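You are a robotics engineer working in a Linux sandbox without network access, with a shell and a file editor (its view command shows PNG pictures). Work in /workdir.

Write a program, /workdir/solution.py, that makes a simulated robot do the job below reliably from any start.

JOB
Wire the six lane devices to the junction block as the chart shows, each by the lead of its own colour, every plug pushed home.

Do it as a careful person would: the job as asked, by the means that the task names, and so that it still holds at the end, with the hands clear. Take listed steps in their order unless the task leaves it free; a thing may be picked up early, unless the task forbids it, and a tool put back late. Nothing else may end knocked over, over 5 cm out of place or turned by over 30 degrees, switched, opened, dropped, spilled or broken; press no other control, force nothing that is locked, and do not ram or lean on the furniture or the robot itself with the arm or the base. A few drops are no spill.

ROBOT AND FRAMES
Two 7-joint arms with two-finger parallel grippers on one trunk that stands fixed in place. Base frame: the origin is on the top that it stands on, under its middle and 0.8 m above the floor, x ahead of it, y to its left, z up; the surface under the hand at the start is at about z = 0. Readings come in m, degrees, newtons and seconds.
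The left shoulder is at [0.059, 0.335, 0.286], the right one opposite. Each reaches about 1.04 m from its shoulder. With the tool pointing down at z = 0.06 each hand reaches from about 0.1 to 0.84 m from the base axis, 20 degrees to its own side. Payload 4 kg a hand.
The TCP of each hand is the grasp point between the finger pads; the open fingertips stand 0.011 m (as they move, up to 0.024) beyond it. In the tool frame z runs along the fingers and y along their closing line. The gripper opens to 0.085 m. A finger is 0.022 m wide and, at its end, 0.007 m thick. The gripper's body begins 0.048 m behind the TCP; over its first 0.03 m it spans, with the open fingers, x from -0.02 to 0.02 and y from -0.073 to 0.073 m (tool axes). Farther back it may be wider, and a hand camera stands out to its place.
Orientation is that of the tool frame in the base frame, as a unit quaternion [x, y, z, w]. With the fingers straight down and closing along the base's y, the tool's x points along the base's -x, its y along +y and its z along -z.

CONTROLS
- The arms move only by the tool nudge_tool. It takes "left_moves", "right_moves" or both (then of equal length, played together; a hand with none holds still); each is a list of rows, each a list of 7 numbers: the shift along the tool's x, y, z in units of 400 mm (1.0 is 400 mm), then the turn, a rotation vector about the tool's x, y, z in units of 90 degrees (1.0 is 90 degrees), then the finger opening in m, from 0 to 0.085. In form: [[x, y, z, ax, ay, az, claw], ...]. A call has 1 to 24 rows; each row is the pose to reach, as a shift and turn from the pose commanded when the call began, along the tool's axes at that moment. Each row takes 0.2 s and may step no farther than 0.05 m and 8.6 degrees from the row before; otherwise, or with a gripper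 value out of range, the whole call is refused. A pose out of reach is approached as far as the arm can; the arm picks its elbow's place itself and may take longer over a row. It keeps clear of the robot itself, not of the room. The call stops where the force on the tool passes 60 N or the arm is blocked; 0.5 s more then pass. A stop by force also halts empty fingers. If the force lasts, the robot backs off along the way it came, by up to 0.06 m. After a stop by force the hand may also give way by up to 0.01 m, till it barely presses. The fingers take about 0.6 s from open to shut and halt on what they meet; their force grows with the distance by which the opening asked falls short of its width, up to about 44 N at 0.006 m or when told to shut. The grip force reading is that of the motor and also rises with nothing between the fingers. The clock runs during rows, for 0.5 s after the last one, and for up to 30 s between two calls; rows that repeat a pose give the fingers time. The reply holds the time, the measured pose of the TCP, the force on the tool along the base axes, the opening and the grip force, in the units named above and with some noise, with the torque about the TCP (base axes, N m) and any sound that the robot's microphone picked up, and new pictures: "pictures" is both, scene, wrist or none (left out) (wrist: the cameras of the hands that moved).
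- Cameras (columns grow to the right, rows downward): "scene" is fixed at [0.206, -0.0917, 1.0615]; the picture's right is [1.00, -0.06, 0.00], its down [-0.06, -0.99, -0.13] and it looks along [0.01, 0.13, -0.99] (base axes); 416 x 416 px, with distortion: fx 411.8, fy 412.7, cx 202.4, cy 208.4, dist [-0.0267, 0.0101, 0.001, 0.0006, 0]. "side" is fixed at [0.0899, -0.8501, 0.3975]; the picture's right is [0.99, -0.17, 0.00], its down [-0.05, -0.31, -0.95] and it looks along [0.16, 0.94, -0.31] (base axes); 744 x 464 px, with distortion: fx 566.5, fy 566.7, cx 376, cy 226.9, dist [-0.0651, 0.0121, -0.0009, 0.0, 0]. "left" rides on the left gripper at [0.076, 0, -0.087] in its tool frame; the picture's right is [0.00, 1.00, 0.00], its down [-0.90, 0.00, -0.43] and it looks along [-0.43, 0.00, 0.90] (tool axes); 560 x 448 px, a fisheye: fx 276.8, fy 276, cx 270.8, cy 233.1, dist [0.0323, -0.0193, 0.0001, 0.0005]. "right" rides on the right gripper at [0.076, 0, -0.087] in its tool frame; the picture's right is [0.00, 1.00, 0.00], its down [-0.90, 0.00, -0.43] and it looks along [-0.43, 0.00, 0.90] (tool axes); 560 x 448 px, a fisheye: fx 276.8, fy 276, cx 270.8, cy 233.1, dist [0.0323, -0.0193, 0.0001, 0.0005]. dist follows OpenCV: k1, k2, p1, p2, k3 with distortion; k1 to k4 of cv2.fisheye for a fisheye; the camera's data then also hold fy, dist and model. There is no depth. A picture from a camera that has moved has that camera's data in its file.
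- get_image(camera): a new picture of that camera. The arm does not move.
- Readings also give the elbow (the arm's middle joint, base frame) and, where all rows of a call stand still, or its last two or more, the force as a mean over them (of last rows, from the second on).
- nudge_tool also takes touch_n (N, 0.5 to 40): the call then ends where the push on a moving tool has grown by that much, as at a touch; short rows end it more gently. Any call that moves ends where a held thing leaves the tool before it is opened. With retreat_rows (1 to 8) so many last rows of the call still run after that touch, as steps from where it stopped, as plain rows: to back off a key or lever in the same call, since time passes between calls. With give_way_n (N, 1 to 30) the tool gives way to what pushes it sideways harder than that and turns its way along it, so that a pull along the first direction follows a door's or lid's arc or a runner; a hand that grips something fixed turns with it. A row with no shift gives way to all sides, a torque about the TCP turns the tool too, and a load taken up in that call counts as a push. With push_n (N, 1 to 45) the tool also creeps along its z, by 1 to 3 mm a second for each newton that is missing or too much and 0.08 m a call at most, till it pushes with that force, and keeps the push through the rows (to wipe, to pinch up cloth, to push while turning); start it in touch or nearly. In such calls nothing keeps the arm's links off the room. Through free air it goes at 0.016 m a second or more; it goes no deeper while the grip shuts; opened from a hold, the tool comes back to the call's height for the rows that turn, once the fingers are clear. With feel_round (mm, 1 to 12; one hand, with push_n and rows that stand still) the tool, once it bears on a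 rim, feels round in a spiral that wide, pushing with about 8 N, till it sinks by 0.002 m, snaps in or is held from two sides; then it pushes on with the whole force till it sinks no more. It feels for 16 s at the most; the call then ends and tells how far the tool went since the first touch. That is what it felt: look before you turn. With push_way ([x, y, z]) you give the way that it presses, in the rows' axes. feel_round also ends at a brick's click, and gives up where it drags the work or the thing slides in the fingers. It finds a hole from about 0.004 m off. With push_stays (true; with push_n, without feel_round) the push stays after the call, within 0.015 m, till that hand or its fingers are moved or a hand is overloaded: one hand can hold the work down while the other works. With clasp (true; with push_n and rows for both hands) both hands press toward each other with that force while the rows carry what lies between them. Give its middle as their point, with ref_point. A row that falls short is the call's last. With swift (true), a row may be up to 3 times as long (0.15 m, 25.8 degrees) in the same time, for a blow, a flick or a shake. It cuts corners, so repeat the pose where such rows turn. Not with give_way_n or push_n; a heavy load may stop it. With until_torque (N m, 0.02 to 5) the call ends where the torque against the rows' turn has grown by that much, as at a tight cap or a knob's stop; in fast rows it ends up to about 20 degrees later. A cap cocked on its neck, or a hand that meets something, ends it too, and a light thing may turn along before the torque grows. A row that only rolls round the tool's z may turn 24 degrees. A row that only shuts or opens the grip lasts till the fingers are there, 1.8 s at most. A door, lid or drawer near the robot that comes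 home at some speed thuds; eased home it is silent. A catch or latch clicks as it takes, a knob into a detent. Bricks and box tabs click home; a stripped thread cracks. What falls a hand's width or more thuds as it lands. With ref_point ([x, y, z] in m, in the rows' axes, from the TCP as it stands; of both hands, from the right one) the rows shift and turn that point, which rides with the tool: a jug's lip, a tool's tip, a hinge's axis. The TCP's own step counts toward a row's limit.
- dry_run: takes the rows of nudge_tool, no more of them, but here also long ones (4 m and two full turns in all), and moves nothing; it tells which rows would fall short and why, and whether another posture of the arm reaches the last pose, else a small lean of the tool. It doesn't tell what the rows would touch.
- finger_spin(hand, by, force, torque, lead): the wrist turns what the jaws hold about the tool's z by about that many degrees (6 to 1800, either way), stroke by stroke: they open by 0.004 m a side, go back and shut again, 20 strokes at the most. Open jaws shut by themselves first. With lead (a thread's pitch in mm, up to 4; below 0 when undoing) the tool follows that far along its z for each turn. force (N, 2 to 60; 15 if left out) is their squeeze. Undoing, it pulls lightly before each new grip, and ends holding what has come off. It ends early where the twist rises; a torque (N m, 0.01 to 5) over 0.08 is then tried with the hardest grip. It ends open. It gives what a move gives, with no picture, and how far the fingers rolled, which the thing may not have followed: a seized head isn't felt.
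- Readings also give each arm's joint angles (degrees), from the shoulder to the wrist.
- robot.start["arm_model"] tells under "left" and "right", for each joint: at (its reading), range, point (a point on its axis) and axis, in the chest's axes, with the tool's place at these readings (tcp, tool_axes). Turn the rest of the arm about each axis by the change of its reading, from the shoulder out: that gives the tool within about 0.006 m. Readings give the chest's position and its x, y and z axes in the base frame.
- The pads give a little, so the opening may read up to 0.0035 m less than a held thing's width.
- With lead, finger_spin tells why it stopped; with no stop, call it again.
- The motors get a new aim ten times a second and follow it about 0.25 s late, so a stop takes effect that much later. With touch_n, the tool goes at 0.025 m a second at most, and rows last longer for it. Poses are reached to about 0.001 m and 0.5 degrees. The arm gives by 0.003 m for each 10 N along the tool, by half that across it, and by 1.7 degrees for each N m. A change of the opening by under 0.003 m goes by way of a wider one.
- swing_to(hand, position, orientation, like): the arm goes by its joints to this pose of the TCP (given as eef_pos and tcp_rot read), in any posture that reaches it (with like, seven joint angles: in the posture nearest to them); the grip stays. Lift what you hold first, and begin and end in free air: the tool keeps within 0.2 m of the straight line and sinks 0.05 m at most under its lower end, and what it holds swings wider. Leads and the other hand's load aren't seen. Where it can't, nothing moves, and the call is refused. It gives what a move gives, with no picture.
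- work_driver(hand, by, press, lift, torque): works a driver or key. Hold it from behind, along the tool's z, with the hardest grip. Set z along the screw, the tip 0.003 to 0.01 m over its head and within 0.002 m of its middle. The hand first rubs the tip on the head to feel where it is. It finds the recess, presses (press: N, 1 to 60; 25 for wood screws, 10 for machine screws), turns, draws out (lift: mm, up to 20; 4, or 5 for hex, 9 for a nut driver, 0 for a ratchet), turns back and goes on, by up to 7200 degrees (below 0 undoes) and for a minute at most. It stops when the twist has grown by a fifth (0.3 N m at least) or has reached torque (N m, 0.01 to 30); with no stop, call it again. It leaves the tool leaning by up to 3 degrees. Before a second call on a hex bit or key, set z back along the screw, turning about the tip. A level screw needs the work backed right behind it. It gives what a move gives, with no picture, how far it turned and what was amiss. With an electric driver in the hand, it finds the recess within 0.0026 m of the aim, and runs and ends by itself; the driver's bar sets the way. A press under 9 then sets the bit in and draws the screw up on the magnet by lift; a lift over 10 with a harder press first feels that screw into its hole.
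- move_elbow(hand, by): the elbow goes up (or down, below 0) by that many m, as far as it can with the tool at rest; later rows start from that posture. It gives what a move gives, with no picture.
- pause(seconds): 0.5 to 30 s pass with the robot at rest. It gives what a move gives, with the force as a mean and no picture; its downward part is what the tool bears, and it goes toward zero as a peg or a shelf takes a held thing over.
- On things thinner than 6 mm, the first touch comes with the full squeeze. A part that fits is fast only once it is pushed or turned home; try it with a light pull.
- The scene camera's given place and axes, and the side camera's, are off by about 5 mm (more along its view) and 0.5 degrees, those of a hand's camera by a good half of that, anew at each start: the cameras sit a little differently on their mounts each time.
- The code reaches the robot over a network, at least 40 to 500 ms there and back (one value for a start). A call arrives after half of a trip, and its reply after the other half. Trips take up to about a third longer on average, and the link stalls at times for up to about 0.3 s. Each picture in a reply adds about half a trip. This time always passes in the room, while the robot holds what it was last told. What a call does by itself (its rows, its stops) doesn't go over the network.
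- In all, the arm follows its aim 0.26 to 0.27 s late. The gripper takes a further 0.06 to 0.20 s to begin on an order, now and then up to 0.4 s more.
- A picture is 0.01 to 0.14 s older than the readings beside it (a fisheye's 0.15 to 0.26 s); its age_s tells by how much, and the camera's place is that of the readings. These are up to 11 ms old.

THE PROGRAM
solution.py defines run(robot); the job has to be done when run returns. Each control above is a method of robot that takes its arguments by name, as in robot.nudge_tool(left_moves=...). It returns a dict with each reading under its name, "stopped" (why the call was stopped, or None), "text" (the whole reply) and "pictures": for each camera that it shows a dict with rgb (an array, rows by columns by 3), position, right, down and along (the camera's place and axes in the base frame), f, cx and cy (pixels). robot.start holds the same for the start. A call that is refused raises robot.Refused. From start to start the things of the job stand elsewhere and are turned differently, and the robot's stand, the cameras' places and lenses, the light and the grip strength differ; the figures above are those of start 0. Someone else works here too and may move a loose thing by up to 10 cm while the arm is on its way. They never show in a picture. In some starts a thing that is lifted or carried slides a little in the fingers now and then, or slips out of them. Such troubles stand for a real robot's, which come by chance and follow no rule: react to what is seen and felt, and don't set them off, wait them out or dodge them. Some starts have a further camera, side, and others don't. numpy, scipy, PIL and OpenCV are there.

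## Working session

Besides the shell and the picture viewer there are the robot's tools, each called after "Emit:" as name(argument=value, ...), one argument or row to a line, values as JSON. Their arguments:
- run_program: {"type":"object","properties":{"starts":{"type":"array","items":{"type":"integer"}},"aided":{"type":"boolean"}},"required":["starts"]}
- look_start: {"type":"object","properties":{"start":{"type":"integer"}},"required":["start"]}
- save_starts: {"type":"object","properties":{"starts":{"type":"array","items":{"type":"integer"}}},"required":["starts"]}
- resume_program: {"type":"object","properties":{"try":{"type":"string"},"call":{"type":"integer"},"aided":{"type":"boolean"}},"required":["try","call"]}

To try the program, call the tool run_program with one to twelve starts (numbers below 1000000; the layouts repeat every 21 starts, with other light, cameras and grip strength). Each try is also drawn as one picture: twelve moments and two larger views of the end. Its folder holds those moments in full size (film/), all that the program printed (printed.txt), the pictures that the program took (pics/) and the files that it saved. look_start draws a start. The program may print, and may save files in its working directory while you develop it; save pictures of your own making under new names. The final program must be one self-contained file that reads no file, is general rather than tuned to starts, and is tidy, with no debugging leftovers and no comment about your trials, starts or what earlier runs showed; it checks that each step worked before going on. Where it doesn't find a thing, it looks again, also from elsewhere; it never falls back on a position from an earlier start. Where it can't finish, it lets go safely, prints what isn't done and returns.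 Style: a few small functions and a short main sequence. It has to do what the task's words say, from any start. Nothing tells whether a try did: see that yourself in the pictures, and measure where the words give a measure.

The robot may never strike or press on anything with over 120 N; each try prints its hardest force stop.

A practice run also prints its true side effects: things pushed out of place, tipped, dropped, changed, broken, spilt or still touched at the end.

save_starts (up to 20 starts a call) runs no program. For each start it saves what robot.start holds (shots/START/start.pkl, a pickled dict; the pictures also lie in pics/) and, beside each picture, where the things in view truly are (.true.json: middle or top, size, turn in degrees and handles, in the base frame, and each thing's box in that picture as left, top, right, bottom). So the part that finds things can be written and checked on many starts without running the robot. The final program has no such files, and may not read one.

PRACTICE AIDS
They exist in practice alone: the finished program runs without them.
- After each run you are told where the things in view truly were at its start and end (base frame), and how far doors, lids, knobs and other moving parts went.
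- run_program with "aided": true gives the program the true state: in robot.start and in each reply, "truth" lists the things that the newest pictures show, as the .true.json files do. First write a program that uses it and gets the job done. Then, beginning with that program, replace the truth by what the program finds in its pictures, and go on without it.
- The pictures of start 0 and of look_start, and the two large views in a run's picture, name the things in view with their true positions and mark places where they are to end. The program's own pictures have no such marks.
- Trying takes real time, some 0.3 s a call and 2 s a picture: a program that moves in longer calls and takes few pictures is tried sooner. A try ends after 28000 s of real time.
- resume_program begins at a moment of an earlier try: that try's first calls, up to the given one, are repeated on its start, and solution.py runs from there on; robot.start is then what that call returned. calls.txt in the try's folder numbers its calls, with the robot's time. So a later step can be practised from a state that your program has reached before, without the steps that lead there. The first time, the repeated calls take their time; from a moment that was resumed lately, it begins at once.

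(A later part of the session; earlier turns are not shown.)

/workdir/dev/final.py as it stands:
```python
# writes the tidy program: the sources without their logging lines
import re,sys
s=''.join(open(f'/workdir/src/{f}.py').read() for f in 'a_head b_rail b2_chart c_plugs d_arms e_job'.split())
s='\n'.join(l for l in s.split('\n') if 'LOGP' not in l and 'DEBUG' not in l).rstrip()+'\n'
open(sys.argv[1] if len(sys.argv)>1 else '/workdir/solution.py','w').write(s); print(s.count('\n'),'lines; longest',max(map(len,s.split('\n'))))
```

```bash
cd /workdir && python3 dev/final.py && python3 -c "import solution" && grep -nE 'LOGP|DEBUG' solution.py; wc solution.py; sed -n 1,330p solution.py
```

```text
984 lines; longest 130
  984  6376 49793 solution.py
"""Wire six lane devices to their junction block as the chart shows.

The hand cameras find the rail of sockets, are corrected on it and read the chart. Then, one plug at a time, the bench is
searched, the plug that cords will trouble least is taken and pushed into its socket until it snaps, and tried by a light
pull. At the end every socket is checked by sight and, where that leaves a doubt, by touch.
"""
from collections import Counter, deque, namedtuple
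from functools import lru_cache
from itertools import permutations, product
from types import SimpleNamespace

import cv2
import numpy as np
from scipy.ndimage import maximum_filter
from scipy.optimize import least_squares, linear_sum_assignment
from scipy.spatial.distance import cdist
from scipy.spatial.transform import Rotation

HANDS = {"left": 1, "right": -1}
SHOULDER = np.array([0.059, 0.335, 0.286])
UPPER_ARM, FOREARM, WRIST = 0.421, 0.314, 0.31   # the last from the wrist's middle to the TCP
POSTURE = [-25, 25, -65, 125, 35, 50, 120]       # joint angles with room to move all over the bench
OPEN, GAP, SHUT = 0.085, 0.024, 0.0              # GAP clears a plug and fits between two plugs in the block
CARRY_Z = 0.08
STIFFNESS = 1600                                 # N/m, of the arm across the tool
UP = np.array([0.0, 0.0, 1.0])

# The rail's frame: x into the socket faces, y to the left, origin on the bench under the block's middle.
SOCKET_Y = np.array([310, 240, 170, 85, 51, 17, -17, -51, -85, -170, -240, -310]) / 1000
SOCKET_Z = 0.03
SOCKETS = np.c_[np.zeros(12), SOCKET_Y, np.full(12, SOCKET_Z)]
DEVICES = [0, 1, 2, 9, 10, 11]
PORTS = [3, 4, 5, 6, 7, 8]
CHART_ROW = np.array([0.108, 0, 0.274])          # the middle of the chart's first row
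CHART_DOWN = -np.array([0.259, 0, 0.966])
LAMP = np.array([[-0.41, 0.52, 0.7], [-0.31, 1.5, 0.8]])   # corners of the gantry's lamp, near the left elbow
SWATCH_Y, PAPER_Y, DIGIT_Y = -0.01, -0.118, -0.156

HUES = {"red": -5, "yellow": 48, "green": 135, "blue": 215}
COLOURS = [*HUES, "white", "black"]

Plug = namedtuple("Plug", "pose colour rgb trust")
Grip = namedtuple("Grip", "hand lean flip")
Entry = namedtuple("Entry", "path opening along behind")   # behind: how far from the plug its cord is taken, or 0


class Trouble(Exception):
    """A step that the job cannot do without has failed."""


def turn(yaw=0.0, pitch=0.0):
    return Rotation.from_euler("ZY", np.stack(np.broadcast_arrays(yaw, pitch), -1), degrees=True)


def tool(yaw=0.0, lean=0.0):
    """Fingers down, camera behind; a lean above 0 takes the wrist back."""
    return turn(yaw, 180 - lean)


def place(pose, points):
    """Points of a frame that stands on the bench at (x, y, yaw), in the base frame."""
    return np.asarray(points, float) @ turn(pose[2]).as_matrix().T + [pose[0], pose[1], 0]


def seen_from(pose, points):
    """The reverse of `place`."""
    return (points - [pose[0], pose[1], 0]) @ turn(pose[2]).as_matrix()


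def grid(corner, across, down, columns, rows):
    u, v = np.meshgrid(np.arange(columns), np.arange(rows))
    return np.asarray(corner) + u[..., None] * across + v[..., None] * down


def unit(v):
    return v / (np.linalg.norm(v, axis=-1, keepdims=True) + 1e-12)


# ---------------------------------------------------------------- cameras

class View:
    """A hand camera's picture; `mount` corrects its stated place and axes."""

    def __init__(self, picture, mount=np.zeros(6)):
        self.picture, self.rgb = picture, picture["rgb"].astype(np.float32)
        stated = np.array([picture["right"], picture["down"], picture["along"]], float)
        self.eye = picture["position"] + mount[:3] @ stated
        self.axes = Rotation.from_rotvec(mount[3:]).as_matrix().T @ stated

    def pixels(self, points):
        p, k = self.picture, self.picture["dist"]
        seen = (points - self.eye) @ self.axes.T
        radius = np.hypot(seen[..., 0], seen[..., 1]) + 1e-12
        angle = np.arctan2(radius, seen[..., 2])
        scale = angle * np.polyval([k[3], k[2], k[1], k[0], 1], angle * angle) / radius
        return seen[..., :2] * scale[..., None] * [p["f"], p["fy"]] + [p["cx"], p["cy"]]

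    def colours(self, points):
        """The picture's colours at a two-dimensional array of points."""
        return cv2.remap(self.rgb, self.pixels(points).astype(np.float32), None, cv2.INTER_LINEAR)

    def shows(self, points):
        """Which points lie inside the lens's circle and are not hidden by the hand's own open fingers."""
        p, (u, v) = self.picture, np.moveaxis(self.pixels(points), -1, 0)
        rows, columns = p["rgb"].shape[:2]
        across, down = (u - p["cx"]) / p["f"], (v - p["cy"]) / p["fy"]
        fingers = down > np.interp(abs(across), [0.17, 0.25, 0.27, 0.5, 0.62, 1.0], [0.55, 0.3, 0.1, 0.1, 0.28, 0.4])
        return (np.hypot(across, down) < 1.04) & ~fingers & (u > 2) & (u < columns - 3) & (v > 2) & (v < rows - 3)


# ---------------------------------------------------------------- rail and chart

def dark_spots(grey, radius):
    """How much darker each place is than the darkest point of a ring round it, from 0 to 1."""
    smooth = cv2.GaussianBlur(grey, (0, 0), radius / 4)
    ring = np.zeros((2 * radius + 1,) * 2, np.uint8)
    cv2.circle(ring, (radius, radius), radius, 1)
    around = cv2.erode(smooth, ring)
    return np.clip((around - smooth) / (around + 10), 0, 1)


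def find_rail(view):
    """The rail's pose at which most sockets fall on dark spots, and how many do."""
    best = (0, None)
    for yaw in (0, -3, 3, -6, 6):
        for x in np.arange(0.35, 0.58, 0.005):
            strip = place((x, 0, yaw), grid([0, 0.6, SOCKET_Z + 0.018], [0, -0.001, 0], [0, 0, -0.001], 1200, 37))
            spots = dark_spots(view.colours(strip).mean(2), 6)
            spots = np.minimum(cv2.dilate(spots, np.ones((3, 3))) / 0.15, 1)[8:-8]
            votes = sum(spots[:, k:k + 580] for k in np.round(310 - 1000 * SOCKET_Y).astype(int)).max(0)
            if votes.max() > best[0]:
                middle = place((x, 0, yaw), [0, 0.29 - votes.argmax() / 1000, 0])
                best = (votes.max(), np.array([middle[0], middle[1], yaw]))
    return best


def find_hole(view, rail, socket, reach):
    """The pixel of a socket's hole within `reach` of where it is expected, or None."""
    step, n = 0.00025, int(reach / 0.00025) + 21
    patch = place(rail, grid(SOCKETS[socket] + [0, n * step, n * step], [0, -step, 0], [0, 0, -step], 2 * n + 1, 2 * n + 1))
    if unit(patch[n, n] - view.eye)[0] < 0.4:
        return None
    hole = cv2.GaussianBlur((np.hypot(*np.mgrid[-20:21, -20:21]) > 12).astype(np.float32), (0, 0), 3)
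    match = cv2.matchTemplate(view.colours(patch).mean(2), hole, cv2.TM_CCOEFF_NORMED)
    row, column = np.unravel_index(match.argmax(), match.shape)
    if match.max() < 0.85 or {row, column} & {0, len(match) - 1}:
        return None
    return view.pixels(patch[row + 20, column + 20])


def adjust(pictures, rail, mounts, reach):
    """Fit the rail's pose and both camera mounts to the holes in [(hand, picture)]."""
    holes = [(hand, picture, socket, find_hole(View(picture, mounts[hand]), rail, socket, reach))
             for hand, picture in pictures for socket in range(12)]
    holes = [hole for hole in holes if hole[3] is not None]

    def unpack(x):
        return x[:3], {"left": x[3:9], "right": x[9:]}

    def misfit(x):
        pose, mount = unpack(x)
        sockets = place(pose, SOCKETS)
        pixels = [View(picture, mount[hand]).pixels(sockets[k]) - seen for hand, picture, k, seen in holes]
        return np.concatenate(pixels + [x[3:] / np.tile([0.02] * 3 + [0.03] * 3, 2)])

    fit = least_squares(misfit, np.r_[rail, mounts["left"], mounts["right"]], loss="soft_l1", f_scale=0.3, x_scale="jac")
    close = np.hypot(*fit.fun[:-12].reshape(-1, 2).T) < 0.8
    support = min(sum(ok for ok, hole in zip(close, holes) if hole[0] == hand) for hand in HANDS)
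    return *unpack(fit.x), support


def colour_costs(rgb, neutral):
    """How unlike each lead colour `rgb` is, beside something neutral in the same light."""
    tint = np.log(rgb + 25) - 0.5 * np.log(neutral + 25)
    chroma = complex(tint[0] - (tint[1] + tint[2]) / 2, 0.866 * (tint[1] - tint[2]))
    vivid = np.clip((abs(chroma) - 0.1) / 0.2, 0, 1)
    bright = np.clip((rgb.sum() / (neutral.sum() + 1) - 0.7) / 0.25, 0, 1)
    costs = {name: 1 - vivid + abs(np.angle(chroma / np.exp(1j * np.radians(hue)))) for name, hue in HUES.items()}
    costs.update(white=vivid + 1 - bright, black=vivid + bright)
    return np.array([costs[name] for name in COLOURS])


def name_colours(samples):
    """The colour names of six (rgb, neutral) samples, each name once."""
    costs = np.array([colour_costs(*sample) for sample in samples])
    rows, names = linear_sum_assignment(costs)
    if costs[rows, names].max() > 0.9:
        raise Trouble("the colours on the chart or on the devices are not clear")
    return [COLOURS[k] for k in names]


def patch_colour(view, rail, middle, down):
    points = place(rail, grid(middle + np.array([0, 0.01, 0]), [0, -0.002, 0], down, 11, 2))
    return np.median(view.colours(points).reshape(-1, 3), 0)


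def device_colours(views, rail):
    """The colour of the band at each device's foot."""
    samples = []
    for socket in DEVICES:
        clear = [view for view in views if find_hole(view, rail, socket, 0.002) is not None]
        if not clear:
            raise Trouble("a device is not in sight")
        samples.append([np.median([patch_colour(view, rail, [0, SOCKET_Y[socket], z], -0.001 * UP) for view in clear], 0)
                        for z in (0.009, 0.019)])
    return name_colours(samples)


def read_chart(chart, views, rail):
    """{colour: its two sockets, left first}; the chart's digits are matched with those on the block."""
    rows = CHART_ROW + np.outer(range(6), 0.0296 * CHART_DOWN)
    colours = name_colours([[patch_colour(chart, rail, row + [0, y, 0], 0.002 * CHART_DOWN) for y in (SWATCH_Y, PAPER_Y)]
                            for row in rows])
    digits = [chart.colours(place(rail, grid(row + [0, DIGIT_Y + 0.016, 0] - 0.02 * CHART_DOWN,
                                             [0, -0.0005, 0], 0.0005 * CHART_DOWN, 65, 81))).mean(2) for row in rows]
    likeness = np.zeros((6, 6))
    for k, port in enumerate(PORTS):
        for view in views:
            if find_hole(view, rail, port, 0.002) is not None:
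                label = grid([0, SOCKET_Y[port] + 0.0063, 0.0595], [0, -0.00035, 0], -0.00035 * UP, 37, 54)
                glyph = view.colours(place(rail, label))
                matches = [cv2.matchTemplate(digit, glyph.mean(2), cv2.TM_CCOEFF_NORMED).max() for digit in digits]
                likeness[:, k] = np.maximum(likeness[:, k], matches)
    ports = linear_sum_assignment(-likeness)[1]
    if likeness[range(6), ports].min() < 0.6:
        raise Trouble("the chart's port numbers are not clear")
    devices = dict(zip(device_colours(views, rail), DEVICES))
    return {colour: sorted([devices[colour], PORTS[port]]) for colour, port in zip(colours, ports)}


# ---------------------------------------------------------------- plugs
# A plug's pose is (x, y, z, yaw, pitch) of its body's middle; its own x runs from the boot to the pin.

def plug_edges():
    """Samples along the edges of the body and the sides of the boot: point, way, two face normals, radius."""
    x, y, z = np.eye(3)
    edges = [(a * x + 6 * (s * y + t * z), x, s * y, t * z, 2) for a in (-12, -6, 0, 6, 12) for s in (-1, 1) for t in (-1, 1)]
    for u, v in ((y, z), (z, y)):
        edges += [(14 * s * x + 6 * t * v + a * u, u, s * x, t * v, 2) for s in (-1, 1) for t in (-1, 1)
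                  for a in ((-4.5, -1.5, 1.5, 4.5) if s > 0 else (-5.8, 5.8))]
    edges += [(-a * x, s * x, 0 * x, 0 * x, 4.7 - (a - 16) * 0.16) for a in (20, 23, 26) for s in (-1, 1)]
    point, way, first, second, radius = (np.array(column, float) for column in zip(*edges))
    return point / 1000, way, first, second, radius[:, None] / 1000


EDGES = plug_edges()
TOP = grid([-0.011, -0.004, 0.008], [0.0044, 0, 0], [0, 0.004, 0], 6, 3).reshape(-1, 3)
BOOT = grid([-0.026, -0.001, 0.001], [0.002, 0, 0], [0, 0.002, 0], 3, 2).reshape(-1, 3)
ZONE = grid([-0.15, -0.09, 0], [0, 0.001, 0], [0.001, 0, 0], 181, 241)
BENCH = grid([0, 0.6, 0.012], [0, -0.002, 0], [-0.002, 0, 0], 600, 200)


def on_plugs(poses, points):
    """Points in plugs' own axes, in the base frame: one row for each pose."""
    return np.asarray(points) @ turn(poses[:, 3], poses[:, 4]).as_matrix().transpose(0, 2, 1) + poses[:, None, :3]


def moved(pose, along, across=0.0):
    return np.r_[on_plugs(pose[None], [[along, across, 0]])[0, 0], pose[3:]]


def outline(view, poses, margin):
    """The colours `margin` inside and outside the outline of a plug at each pose, and which samples count."""
    point, way, first, second, radius = EDGES
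    sight = unit(turn(poses[:, 3], poses[:, 4]).inv().apply(view.eye - poses[:, :3])[:, None] - point)
    normal = unit(np.cross(way, sight))
    normal *= np.where((normal * (first + second)).sum(-1, keepdims=True) < 0, -1, 1)
    counts = (sight * first).sum(-1) * (sight * second).sum(-1) <= 0
    return *(view.colours(on_plugs(poses, point + normal * (radius + side * margin))) for side in (-1, 1)), counts


def edge_scores(view, poses, margin):
    inside, outside, counts = outline(view, poses, margin)
    contrast = np.linalg.norm(np.sqrt(inside + 4) - np.sqrt(outside + 4), axis=-1)
    return (counts * contrast / (contrast + 1.5)).sum(1) / counts.sum(1)


def fit_plug(view, pose, spread, rounds=6):
    """The pose near `pose` whose outline lies best on the picture's edges."""
    random, pixel = np.random.default_rng(0), np.linalg.norm(pose[:3] - view.eye) / view.picture["f"]
    best = pose
    for shrink in 0.6 ** np.arange(rounds):
        poses = np.vstack([best, best + shrink * np.asarray(spread) * random.normal(size=(120, 5))])
        scores = edge_scores(view, poses, max(1.3 * pixel, 0.6 * shrink * max(spread[:3])))
        best = poses[scores.argmax()]
    return best


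def judge_body(view, pose):
    """The plug whose body the picture may show at this pose, with a trust from 0 to 1, and the ground's colour."""
    poses, pixel = pose[None], np.linalg.norm(pose[:3] - view.eye) / view.picture["f"]
    top = view.colours(on_plugs(poses, TOP))[0]
    _, outside, counts = outline(view, poses, 0.004)
    body, ground = np.median(top, 0), np.median(outside[counts], 0)
    costs = colour_costs(body, ground)
    apart = np.linalg.norm(np.sqrt(body) - np.sqrt(ground)) + np.clip(ground.min() - 215, 0, 20) / 10
    uneven = np.linalg.norm(np.sqrt(top) - np.sqrt(body), axis=1) / (apart + 1)
    edge = edge_scores(view, poses, 1.5 * pixel)[0]
    doubts = [1.4 - costs.min(), apart - 0.7, 1.5 - 2.5 * np.median(uneven), max(1.2 - uneven.mean(), 0.75)]
    return Plug(pose, COLOURS[costs.argmin()], body, edge * np.clip(doubts, 0, 1).prod()), ground


def follow_cord(view, plug, steps):
    """Poses 6 mm apart along the cord behind a plug, and how clearly its colour shows at each, up to 1."""
    paths, scores = np.r_[moved(plug.pose, -0.028) - [0, 0, 0.003, 0, 0], 0][None, None], np.zeros(1)
    for _ in range(steps):
        bends = np.tile([-40, -26, -15, -6, 0, 6, 15, 26, 40], len(paths))
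        paths, scores = np.repeat(paths, 9, 0), np.repeat(scores, 9)
        ends = paths[:, -1] + np.outer(bends, [0, 0, 0, 1, 0, 0])
        probes = on_plugs(ends, [[-0.006, 0, 0], [-0.006, -0.004, 0], [-0.006, 0.004, 0]])
        unlike = np.linalg.norm(np.sqrt(view.colours(probes)) - np.sqrt(plug.rgb), axis=-1)
        stands_out = unlike[:, 1:].min(1) - unlike[:, 0]
        ends[:, :3], ends[:, 5] = probes[:, 0], np.tanh((stands_out + 1 - unlike[:, 0] / 2) / 2)
        scores += np.tanh(stands_out / 2) - (bends / 25) ** 2 / (1 + abs(bends) / 40)
        keep = np.argsort(-scores)[:100]
        paths, scores = np.concatenate([paths, ends[:, None]], 1)[keep], scores[keep]
    return paths[0, 1:, :5], paths[0, 1:, 5]


def judge_plug(view, pose):
    """The plug that may lie at this pose; it is trusted less without a dark boot and a cord behind its body."""
    plug, ground = judge_body(view, pose)
    if plug.trust < 0.1:
        return plug
    boot, pin = (np.median(view.colours(on_plugs(pose[None], points))[0].max(1)) for points in (BOOT, BOOT * [-1, 1, 1]))
    cord = np.maximum(follow_cord(view, plug, 6)[1], 0).mean()
    doubts = [3.2 - 3.3 * boot / (ground.max() + 1), 1.45 - 0.5 * boot / (pin + 1), 0.7 + 0.4 * cord]
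    return plug._replace(trust=plug.trust * np.clip(doubts, [0.6 * cord, 0.7, 0], 1).prod())
```

View /tmp/m1.png

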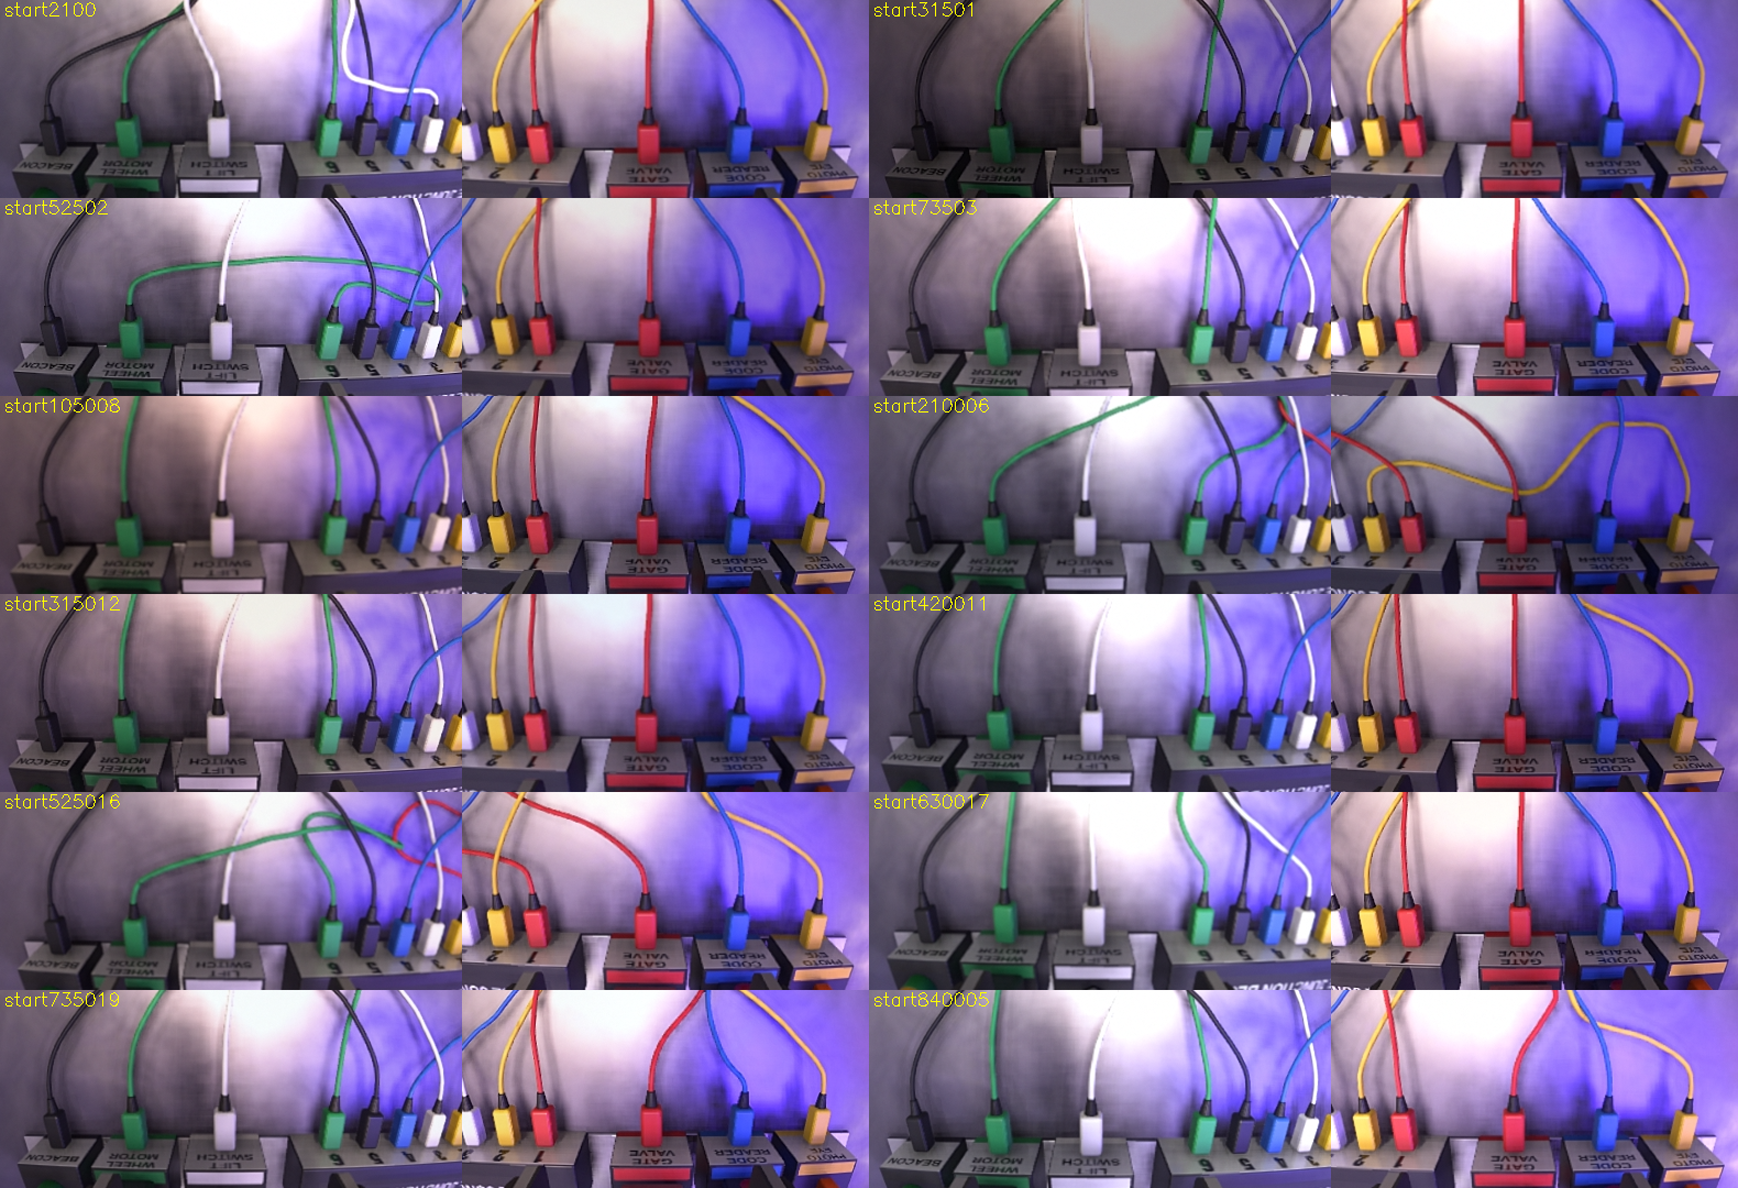

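```bash
cd /workdir && sed -n 330,700p solution.py
```

```text
def oddness(view, points):
    """How much each point of a 2 mm grid differs from the bench round it."""
    image = view.colours(points).astype(np.uint8)
    return np.linalg.norm(np.sqrt(image + 4.0) - np.sqrt(cv2.medianBlur(image, 25) + 4.0), axis=-1).astype(np.float32)


def clutter(view, points):
    """From 0 to 1: whether a cord or an edge, rather than a soft shadow, is at each point of a 1 mm grid."""
    image = np.log(view.colours(points) + 40)
    bend = cv2.GaussianBlur(image, (0, 0), 1.2) - cv2.GaussianBlur(image, (0, 0), 2.4)
    return np.clip(20 * np.linalg.norm(3 * bend - 2 * bend.mean(2, keepdims=True), axis=-1) - 1.3, 0, 1)


def strangers(view, pose, cord):
    """The clutter in the ZONE round a plug, without the plug's own edges and these points of its own cord."""
    def cells(points):
        flat = view.eye + (points - view.eye) * (view.eye[2] - pose[2]) / (view.eye[2] - points[:, 2:])
        return np.int32(np.round(1000 * (seen_from(pose[[0, 1, 3]], flat) - ZONE[0, 0])[:, 1::-1]))

    own = np.zeros(ZONE.shape[:2], np.uint8)
    for points, radius in [(on_plugs(pose[None], EDGES[0])[0], 8), (moved(pose, 0.022)[None, :3], 8), (cord, 7)]:
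        for cell in cells(points):
            cv2.circle(own, cell.tolist(), radius, 1, -1)
    cv2.fillConvexPoly(own, cv2.convexHull(cells(on_plugs(pose[None], TOP * [0.8, 0.5, 1])[0])), 0)
    points = on_plugs(pose[None], ZONE.reshape(-1, 3)).reshape(ZONE.shape)
    return np.maximum(clutter(view, points), np.float32(0.02) * ~view.shows(points)) * (1 - own)


def spots_on_bench(view, rail):
    """Places in front of the rail where something thicker than a cord stands out from the bench."""
    points = place(rail, BENCH)
    odd = cv2.GaussianBlur(cv2.morphologyEx(oddness(view, points), cv2.MORPH_OPEN, np.ones((3, 3))), (0, 0), 2.5)
    near = np.linalg.norm((points - view.eye)[..., :2], axis=-1) < 1.5 * view.eye[2]
    peaks = (odd == maximum_filter(odd, 9)) & (odd > 0.7) & near & view.shows(points)
    peaks[:4] = False
    return points[peaks][np.argsort(-odd[peaks])[:40]]


def plug_at(view, spot):
    """The best guess at a plug lying on the bench with its body or its boot at this spot."""
    poses = np.array([[spot[0], spot[1], 0.008, yaw, 0] for yaw in range(-180, 180, 15)], float)
    shifts = np.array([[along, across, 0] for along in (-8, -4, 0, 4, 8, 18, 22) for across in (-3, 0, 3)]) / 1000
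    poses = np.c_[on_plugs(poses, shifts).reshape(-1, 3), np.repeat(poses[:, 3:], len(shifts), 0)]
    dark = view.colours(on_plugs(poses, BOOT)).max(2).mean(1)
    scores = edge_scores(view, poses, 0.0025) * (1 - 0.3 * np.minimum(dark / np.percentile(dark, 75), 1))
    facing = np.cos(np.radians(poses[:, 3] - poses[scores.argmax(), 3]))
    fits = [fit_plug(view, poses[(scores * among).argmax()], [0.003, 0.003, 0, 8, 0], 5) for among in (facing > 0, facing < 0)]
    return max((judge_plug(view, pose) for pose in fits), key=lambda plug: plug.trust)


# ---------------------------------------------------------------- arms

class Arms:
    """Moves the hands to poses in the base frame and keeps the newest readings."""

    def __init__(self, robot):
        self.robot, self.reply = robot, robot.start
        self.aim = {hand: self.pose(hand) for hand in HANDS}
        self.opening, self.heard = dict.fromkeys(HANDS, OPEN), set()

    def read(self, hand, name):
        return np.array(self.reply[f"{hand}_{name}"])

    def pose(self, hand):
        return self.read(hand, "eef_pos"), Rotation.from_quat(self.read(hand, "tcp_rot"))

    def way(self, hand, position, orientation):
        """The shift and the turn from the commanded pose to this one, in the tool's axes."""
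        back = self.aim[hand][1].inv()
        return np.r_[back.apply(position - self.aim[hand][0]), (back * orientation).as_rotvec(degrees=True)]

    def row(self, hand, way):
        return [*map(float, way / ([0.4] * 3 + [90] * 3)), self.opening[hand]]

    def reaches(self, hand, poses):
        rows = [self.row(hand, self.way(hand, *pose)) for pose in poses]
        return "fall short" not in self.robot.dry_run(**{f"{hand}_moves": rows})["text"]

    def move(self, goals, step=0.035, rest=0, pictures="none", **options):
        """Take hands straight to {hand: (position, orientation)}; True if nothing cut the move short."""
        ways = {hand: self.way(hand, *goal) for hand, goal in goals.items()}
        count = max(max(np.linalg.norm(way[:3]) / step, np.linalg.norm(way[3:]) / 7) for way in ways.values())
        if count > 18:
            half = {hand: ((self.aim[hand][0] + goals[hand][0]) / 2,
                           self.aim[hand][1] * Rotation.from_rotvec(way[3:] / 2, degrees=True)) for hand, way in ways.items()}
            return self.move(half, step, **options) and self.move(goals, step, rest, pictures, **options)
        shares = np.r_[np.linspace(0, 1, int(count) + 2)[1:], np.ones(rest)]
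        rows = {f"{hand}_moves": [self.row(hand, share * way) for share in shares] for hand, way in ways.items()}
        self.reply = self.robot.nudge_tool(**rows, pictures=pictures, **options)
        self.heard |= {sound for sound in ("snap", "pop") if sound in str(self.reply.get("heard"))}
        done = not self.reply["stopped"] and "out of reach" not in self.reply["text"]
        self.aim.update(goals if done else {hand: self.pose(hand) for hand in goals})
        return done

    def move_exactly(self, hand, position, orientation, **options):
        for _ in range(3):
            if not self.move({hand: (position, orientation)}, rest=1, **options):
                return False
            if np.linalg.norm(self.pose(hand)[0] - position) < 0.0018:
                break
            self.aim[hand] = self.pose(hand)
        return True

    def shift(self, hand, by, **options):
        return self.move({hand: (self.aim[hand][0] + by, self.aim[hand][1])}, **options)

    def grip(self, hand, opening):
        """Open or shut the fingers; gives the width at which they stand."""
        self.opening[hand] = opening
        self.move({hand: self.aim[hand]}, rest=1)
        return self.read(hand, "gripper_width")

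    def swing(self, hand, position, orientation):
        """Go by the joints into the roomy posture at this pose; False if the arm has no way there."""
        try:
            self.reply = self.robot.swing_to(hand=hand, position=position.tolist(), orientation=orientation.as_quat().tolist(),
                                             like=POSTURE)
        except self.robot.Refused:
            return False
        self.aim[hand] = self.pose(hand)
        return True

    def unwind(self, hand):
        """An arm that has passed over its shoulder has little room left: swing it back."""
        if abs(self.read(hand, "joint angles")[0]) > 100:
            self.swing(hand, *self.aim[hand])

    def look(self, frame, x, y, z, yaw=0, lean=0):
        """[(hand, picture)] from mirrored poses in a frame that stands on the bench."""
        self.opening = dict.fromkeys(HANDS, OPEN)
        goals = {hand: (place(frame, [x, side * y, z]), tool(frame[2] + side * yaw, lean)) for hand, side in HANDS.items()}
        self.move(goals, rest=3, pictures="wrist")
        return [(hand, self.picture(hand)) for hand in HANDS]

    def picture(self, hand):
        return self.reply["pictures"].get(hand) or self.robot.get_image(camera=hand)["pictures"][hand]


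# ---------------------------------------------------------------- looking round

def locate_rail(arms):
    for x, y in [(0.35, 0.14), (0.32, 0.11), (0.36, 0.18)]:
        pictures = arms.look((0, -0.06, 0), x, y, 0.17, lean=14)
        for hand in HANDS:
            arms.unwind(hand)
        votes, rail = max((find_rail(View(picture)) for _, picture in pictures), key=lambda found: found[0])
        if votes > 7:
            return rail, pictures
    raise Trouble("the row of sockets is not in sight")


def calibrate(arms, rail, pictures):
    """Measure the rail from close by and correct both hand cameras on its sockets."""
    mounts = dict.fromkeys(HANDS, np.zeros(6))
    for aside in (0, 0.04, -0.03):
        for x, y, z, yaw, lean in [(-0.06, 0.17, 0.08, 0, 12), (-0.07, 0.2, 0.07, -25, 8),
                                   (-0.07, 0.2, 0.07, 30, 8), (-0.05, 0.24, 0.06, 0, 0)]:
            pictures += arms.look(rail, x, y + aside, z, yaw, lean)
        for reach in (0.012, 0.003):
            rail, mounts, support = adjust(pictures, rail, mounts, reach)
        if support >= 14:
            return rail, mounts, [View(picture, mounts[hand]) for hand, picture in pictures]
    raise Trouble("the sockets are not clear in the pictures")


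def learn_wiring(arms, rail, mounts, views):
    homes = {hand: (place(rail, [-0.06, side * 0.18, 0.2]), tool(rail[2])) for hand, side in HANDS.items()}
    arms.move(homes)
    for hand, y in [("right", -0.2), ("left", 0.16), ("right", -0.13)]:
        if not arms.swing(hand, place(rail, [-0.08, y, 0.38]), tool(rail[2], 35)):
            continue
        chart = View(arms.picture(hand), mounts[hand])
        arms.swing(hand, *homes[hand])
        try:
            return read_chart(chart, views, rail)
        except Trouble as trouble:
            print(f"Looking again: {trouble}.")
    raise Trouble("the chart cannot be read")


def free_sockets(job, colour):
    return [socket for socket in job.wiring[colour] if socket not in job.seated]


def seated_pose(job, socket):
    return np.r_[place(job.rail, SOCKETS[socket] - [0.016, 0, 0]), job.rail[2], 0]


def seated_poses(job, colour):
    return [seated_pose(job, socket) for socket in job.wiring[colour] if socket in job.seated]


def views_from(job, x, y, z, lean):
    return [View(picture, job.mounts[hand]) for hand, picture in job.arms.look(job.rail, x, y, z, lean=lean)]


def plugs_in(job, view, spots):
    """The plugs at these spots, without those that sit in sockets."""
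    taken = np.array([seated_pose(job, socket)[:3] for socket in job.seated]).reshape(-1, 3)
    taken += (taken - view.eye) * 0.022 / (view.eye[2] - SOCKET_Z)
    plugs = [plug_at(view, spot) for spot in spots if all(np.linalg.norm(taken - spot, axis=1) > 0.013)]
    return [plug for plug in plugs if plug.trust > 0.1 and all(np.linalg.norm(taken - plug.pose[:3], axis=1) > 0.013)]


def alike(first, second, reach=0.006):
    return np.linalg.norm(first[:2] - second[:2]) < reach and np.cos(np.radians(first[3] - second[3])) > 0.96


def pooled(job, sightings):
    """The likeliest plugs from each picture's sightings: one that is half hidden counts if several pictures agree on it."""
    def doubt(plug, seen):
        return 1 - max((other.trust for other in seen if other.colour == plug.colour and alike(other.pose, plug.pose)), default=0)

    ranked = [plug._replace(trust=1 - np.prod([doubt(plug, seen) for seen in sightings]))
              for plug in sorted(sum(sightings, []), key=lambda plug: -plug.trust)]
    plugs = []
    for plug in sorted(ranked, key=lambda plug: -plug.trust):
        apart = all(np.linalg.norm(plug.pose[:2] - other.pose[:2]) > 0.015 for other in plugs)
        wanted = len(free_sockets(job, plug.colour)) - sum(other.colour == plug.colour for other in plugs)
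        if plug.trust > 0.3 - 0.05 * job.vain_searches and apart and wanted:
            plugs.append(plug)
    return plugs


def loose_plugs(job):
    """The plugs that lie on the bench; looks from more places while some are missing."""
    sightings, job.views = [], []
    for x, y, lean in [(-0.06, 0.18, -5), (-0.08, 0.29, -15), (-0.13, 0.12, -20), (-0.05, 0.23, 8), (-0.17, 0.15, -25)]:
        views = views_from(job, x, y + 0.015 * job.vain_searches, 0.2, lean)
        sightings += [plugs_in(job, view, spots_on_bench(view, job.rail)) for view in views]
        job.views += views
        plugs = pooled(job, sightings)
        sure = sum(plug.trust > 0.45 for plug in plugs)
        if sure == 12 - len(job.seated) or (sure and len(job.views) == 6):
            break
    return plugs


def looks_home(job, views, colour, socket):
    """Whether a picture shows a plug right up against this socket."""
    home = seated_pose(job, socket)
    for view in views:
        if view.shows(home[:3]) and abs(view.eye[1] - home[1]) < 0.22:
            pose = fit_plug(view, home, [0.002, 0.001, 0, 2, 0])
            seen = judge_body(view, pose)[0]
            clear = edge_scores(view, pose[None], 0.001)[0] > 0.62 or (seen.colour == colour and seen.trust > 0.45)
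            if clear and np.all(abs(pose - home)[:2] < [0.0016, 0.003]):
                return True
    return False


# ---------------------------------------------------------------- choosing

def socket_for(job, plug, plugs):
    """A lead's left plug goes to its left socket."""
    free = free_sockets(job, plug.colour)
    for other in plugs:
        if other is not plug and other.colour == plug.colour:
            return free[int(plug.pose[1] < other.pose[1])]
    return min(free, key=lambda socket: abs(seated_pose(job, socket)[1] - plug.pose[1]))


def cord_between(first, second):
    """Roughly where a lead lies, from pin to pin, when its plugs are at these poses."""
    ends = on_plugs(np.array([first, second]), np.array([[0.016, 0, 0], [-1, 0, 0]]))[..., :2]
    t = np.linspace(0, 1, 80)[:, None]
    for bulge in np.arange(0.05, 0.4, 0.01):
        a, b = ends[:, 0] + bulge * (ends[:, 1] - ends[:, 0])
        cord = (1 - t) ** 3 * ends[0, 0] + 3 * t * (1 - t) * ((1 - t) * a + t * b) + t ** 3 * ends[1, 0]
        if np.linalg.norm(np.diff(cord, axis=0), axis=1).sum() > 0.48:
            break
    return cord


def hindrance(job, plugs, colour, cord, seated):
    """How much a lead's cord, coming down from its seated plugs, would lie in the way of each loose plug."""
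    out = np.min([np.linalg.norm(cord - pose[:2], axis=1) for pose in seated], 0)
    width, poses = 0.022 + 0.1 * out, np.array([plug.pose for plug in plugs])
    zones = on_plugs(poses, np.outer([-0.03, 0, 0.03], [1, 0, 0]))[:, :, None, :2]
    cover = 0.022 / width * np.exp(-(np.linalg.norm(zones - cord, axis=-1) / width) ** 2)
    own = np.array([plug.colour == colour for plug in plugs])
    cover[own, :, 45:] = 0
    cramped = np.interp(seen_from(job.rail, poses[:, :3])[:, 0], [-0.1, -0.06], [1, 4])
    close = np.interp(np.hypot(poses[:, 0] - SHOULDER[0], abs(poses[:, 1]) - SHOULDER[1]), [0.2, 0.26], [1, 0])
    dragged = 3 * np.maximum(np.linalg.norm(poses[:, :2] - seated[0][:2], axis=1) - 0.26, 0) + 0.3 * close
    return cover.max(2).mean(1) * (cramped + close) + own * dragged


def hooking(job, plug, goal, colour, cord):
    """Lifting a plug out of another lead's loop hooks the two together: the worse, the farther apart they belong."""
    inside = np.clip(cv2.pointPolygonTest(np.float32(cord), plug.pose[:2].tolist(), True) / 0.02 + 0.7, 0, 1)
    way = np.linspace(plug.pose, moved(goal, -0.03), 30)[:, None, :2]
    crosses = np.clip(2 - np.linalg.norm(way - cord, axis=-1).min() / 0.012, 0, 1)
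    mine, other = SOCKET_Y[job.wiring[plug.colour]], SOCKET_Y[job.wiring[colour]]
    return (plug.colour != colour) * inside * crosses * (0.2 + 7 * max(mine[1] - other[0], other[1] - mine[0], 0))


def next_move(job, plugs):
    """(plug, socket) to begin the order of work in which cords come down least on plugs still to be picked."""
    sockets = [socket_for(job, plug, plugs) for plug in plugs]
    goals = [seated_pose(job, socket) for socket in sockets]
    leads = {colour: frozenset(k for k, plug in enumerate(plugs) if plug.colour == colour) for colour in COLOURS}

    @lru_cache(None)
    def lead_costs(colour, done):
        seated, loose = seated_poses(job, colour) + [goals[k] for k in done], leads[colour] - done
        ends, costs = seated + [plugs[k].pose for k in loose], np.zeros(len(plugs))
        if ends:
            cord = cord_between(ends[0], ends[-1])
            costs += [hooking(job, plug, goal, colour, cord) for plug, goal in zip(plugs, goals)]
        if seated:
            costs += hindrance(job, plugs, colour, cord, seated)
        for k, mate in permutations(loose, 2):
            past_mate = (goals[k][1] - plugs[mate].pose[1]) * np.sign(plugs[mate].pose[1] - plugs[k].pose[1])
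            costs[k] += np.interp(past_mate, [-0.01, 0.06], [0, 0.7])
        return costs

    @lru_cache(None)
    def costs_after(done):
        now = sum(lead_costs(colour, done & lead) for colour, lead in leads.items())
        return {k: now[k] + min(costs_after(done | {k}).values(), default=0) for k in range(len(plugs)) if k not in done}

    costs = [cost + 0.1 * np.linalg.norm(goals[k][:2] - plugs[k].pose[:2]) + 0.5 * max(job.tries[sockets[k]] - 3, 0)
             + (plugs[k].trust < 0.45) for k, cost in costs_after(frozenset()).items()]
    return plugs[np.argmin(costs)], sockets[np.argmin(costs)]


def grip_pose(pose, grip):
    """The tool's pose with the fingertips on both sides of a plug."""
    orientation = tool(pose[3] + grip.flip, grip.lean)
    middle = on_plugs(pose[None], np.array([[-0.002, 0, 0]]))[0, 0]
    return middle - orientation.apply([0, 0, 0.022]) + 0.008 * abs(np.sin(np.radians(grip.lean))) * UP, orientation


def hover_pose(pose, grip, viewpoint):
    """The tool's pose that has the camera at `viewpoint` from a plug, which is then clear of the bench's glare."""
    orientation = tool(pose[3] + grip.flip, grip.lean - 15 * (-15 < grip.lean <= 0))
    eye = pose[:3] + turn(pose[3] + grip.flip).apply(viewpoint)
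    return eye - orientation.apply([0.076, 0, -0.087]), orientation


def within_reach(job, hand, position, orientation):
    """Whether the arm is neither folded nor stretched at this pose, and its elbow clear of the lamp."""
    shoulder = SHOULDER * [1, HANDS[hand], 1]
    arm = position - orientation.apply([0, 0, WRIST]) - shoulder
    length, way = np.linalg.norm(arm), unit(arm)
    if not 0.255 < length < 0.69:
        return False
    along = (UPPER_ARM ** 2 - FOREARM ** 2 + length ** 2) / (2 * length)
    raised = along * way + np.sqrt(UPPER_ARM ** 2 - along ** 2) * unit(UP - way[2] * way)
    elbows = seen_from(job.rail, shoulder + Rotation.from_rotvec(np.outer([-15, -25, -35], way), degrees=True).apply(raised))
    return np.linalg.norm(elbows - np.clip(elbows, *LAMP), axis=1).min() > 0.065


def choose_grip(job, hands, path, viewpoint=None):
    """The plainest way of holding with which one of these hands reaches the poses of a path, or None."""
    for flip, lean, hand in product((0, 180), (0, -12, 12, -24, 24, -36, 36), hands):
        grip = Grip(hand, lean, flip)
        poses = [grip_pose(pose, grip) for pose in path]
        poses.append((np.r_[poses[-1][0][:2], CARRY_Z], poses[-1][1]))
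        if viewpoint:
            poses.insert(0, hover_pose(path[-1], grip, viewpoint))
        if all(within_reach(job, hand, *pose) for pose in poses) and job.arms.reaches(hand, poses):
            return grip
    return None


def choose_entries(job, view, plug, misses):
    """Ways for the fingers to come down on bare bench and get to the plug or its cord, best first; misses change the order."""
    pose, (cord, clear) = plug.pose, follow_cord(view, plug, 18)
```

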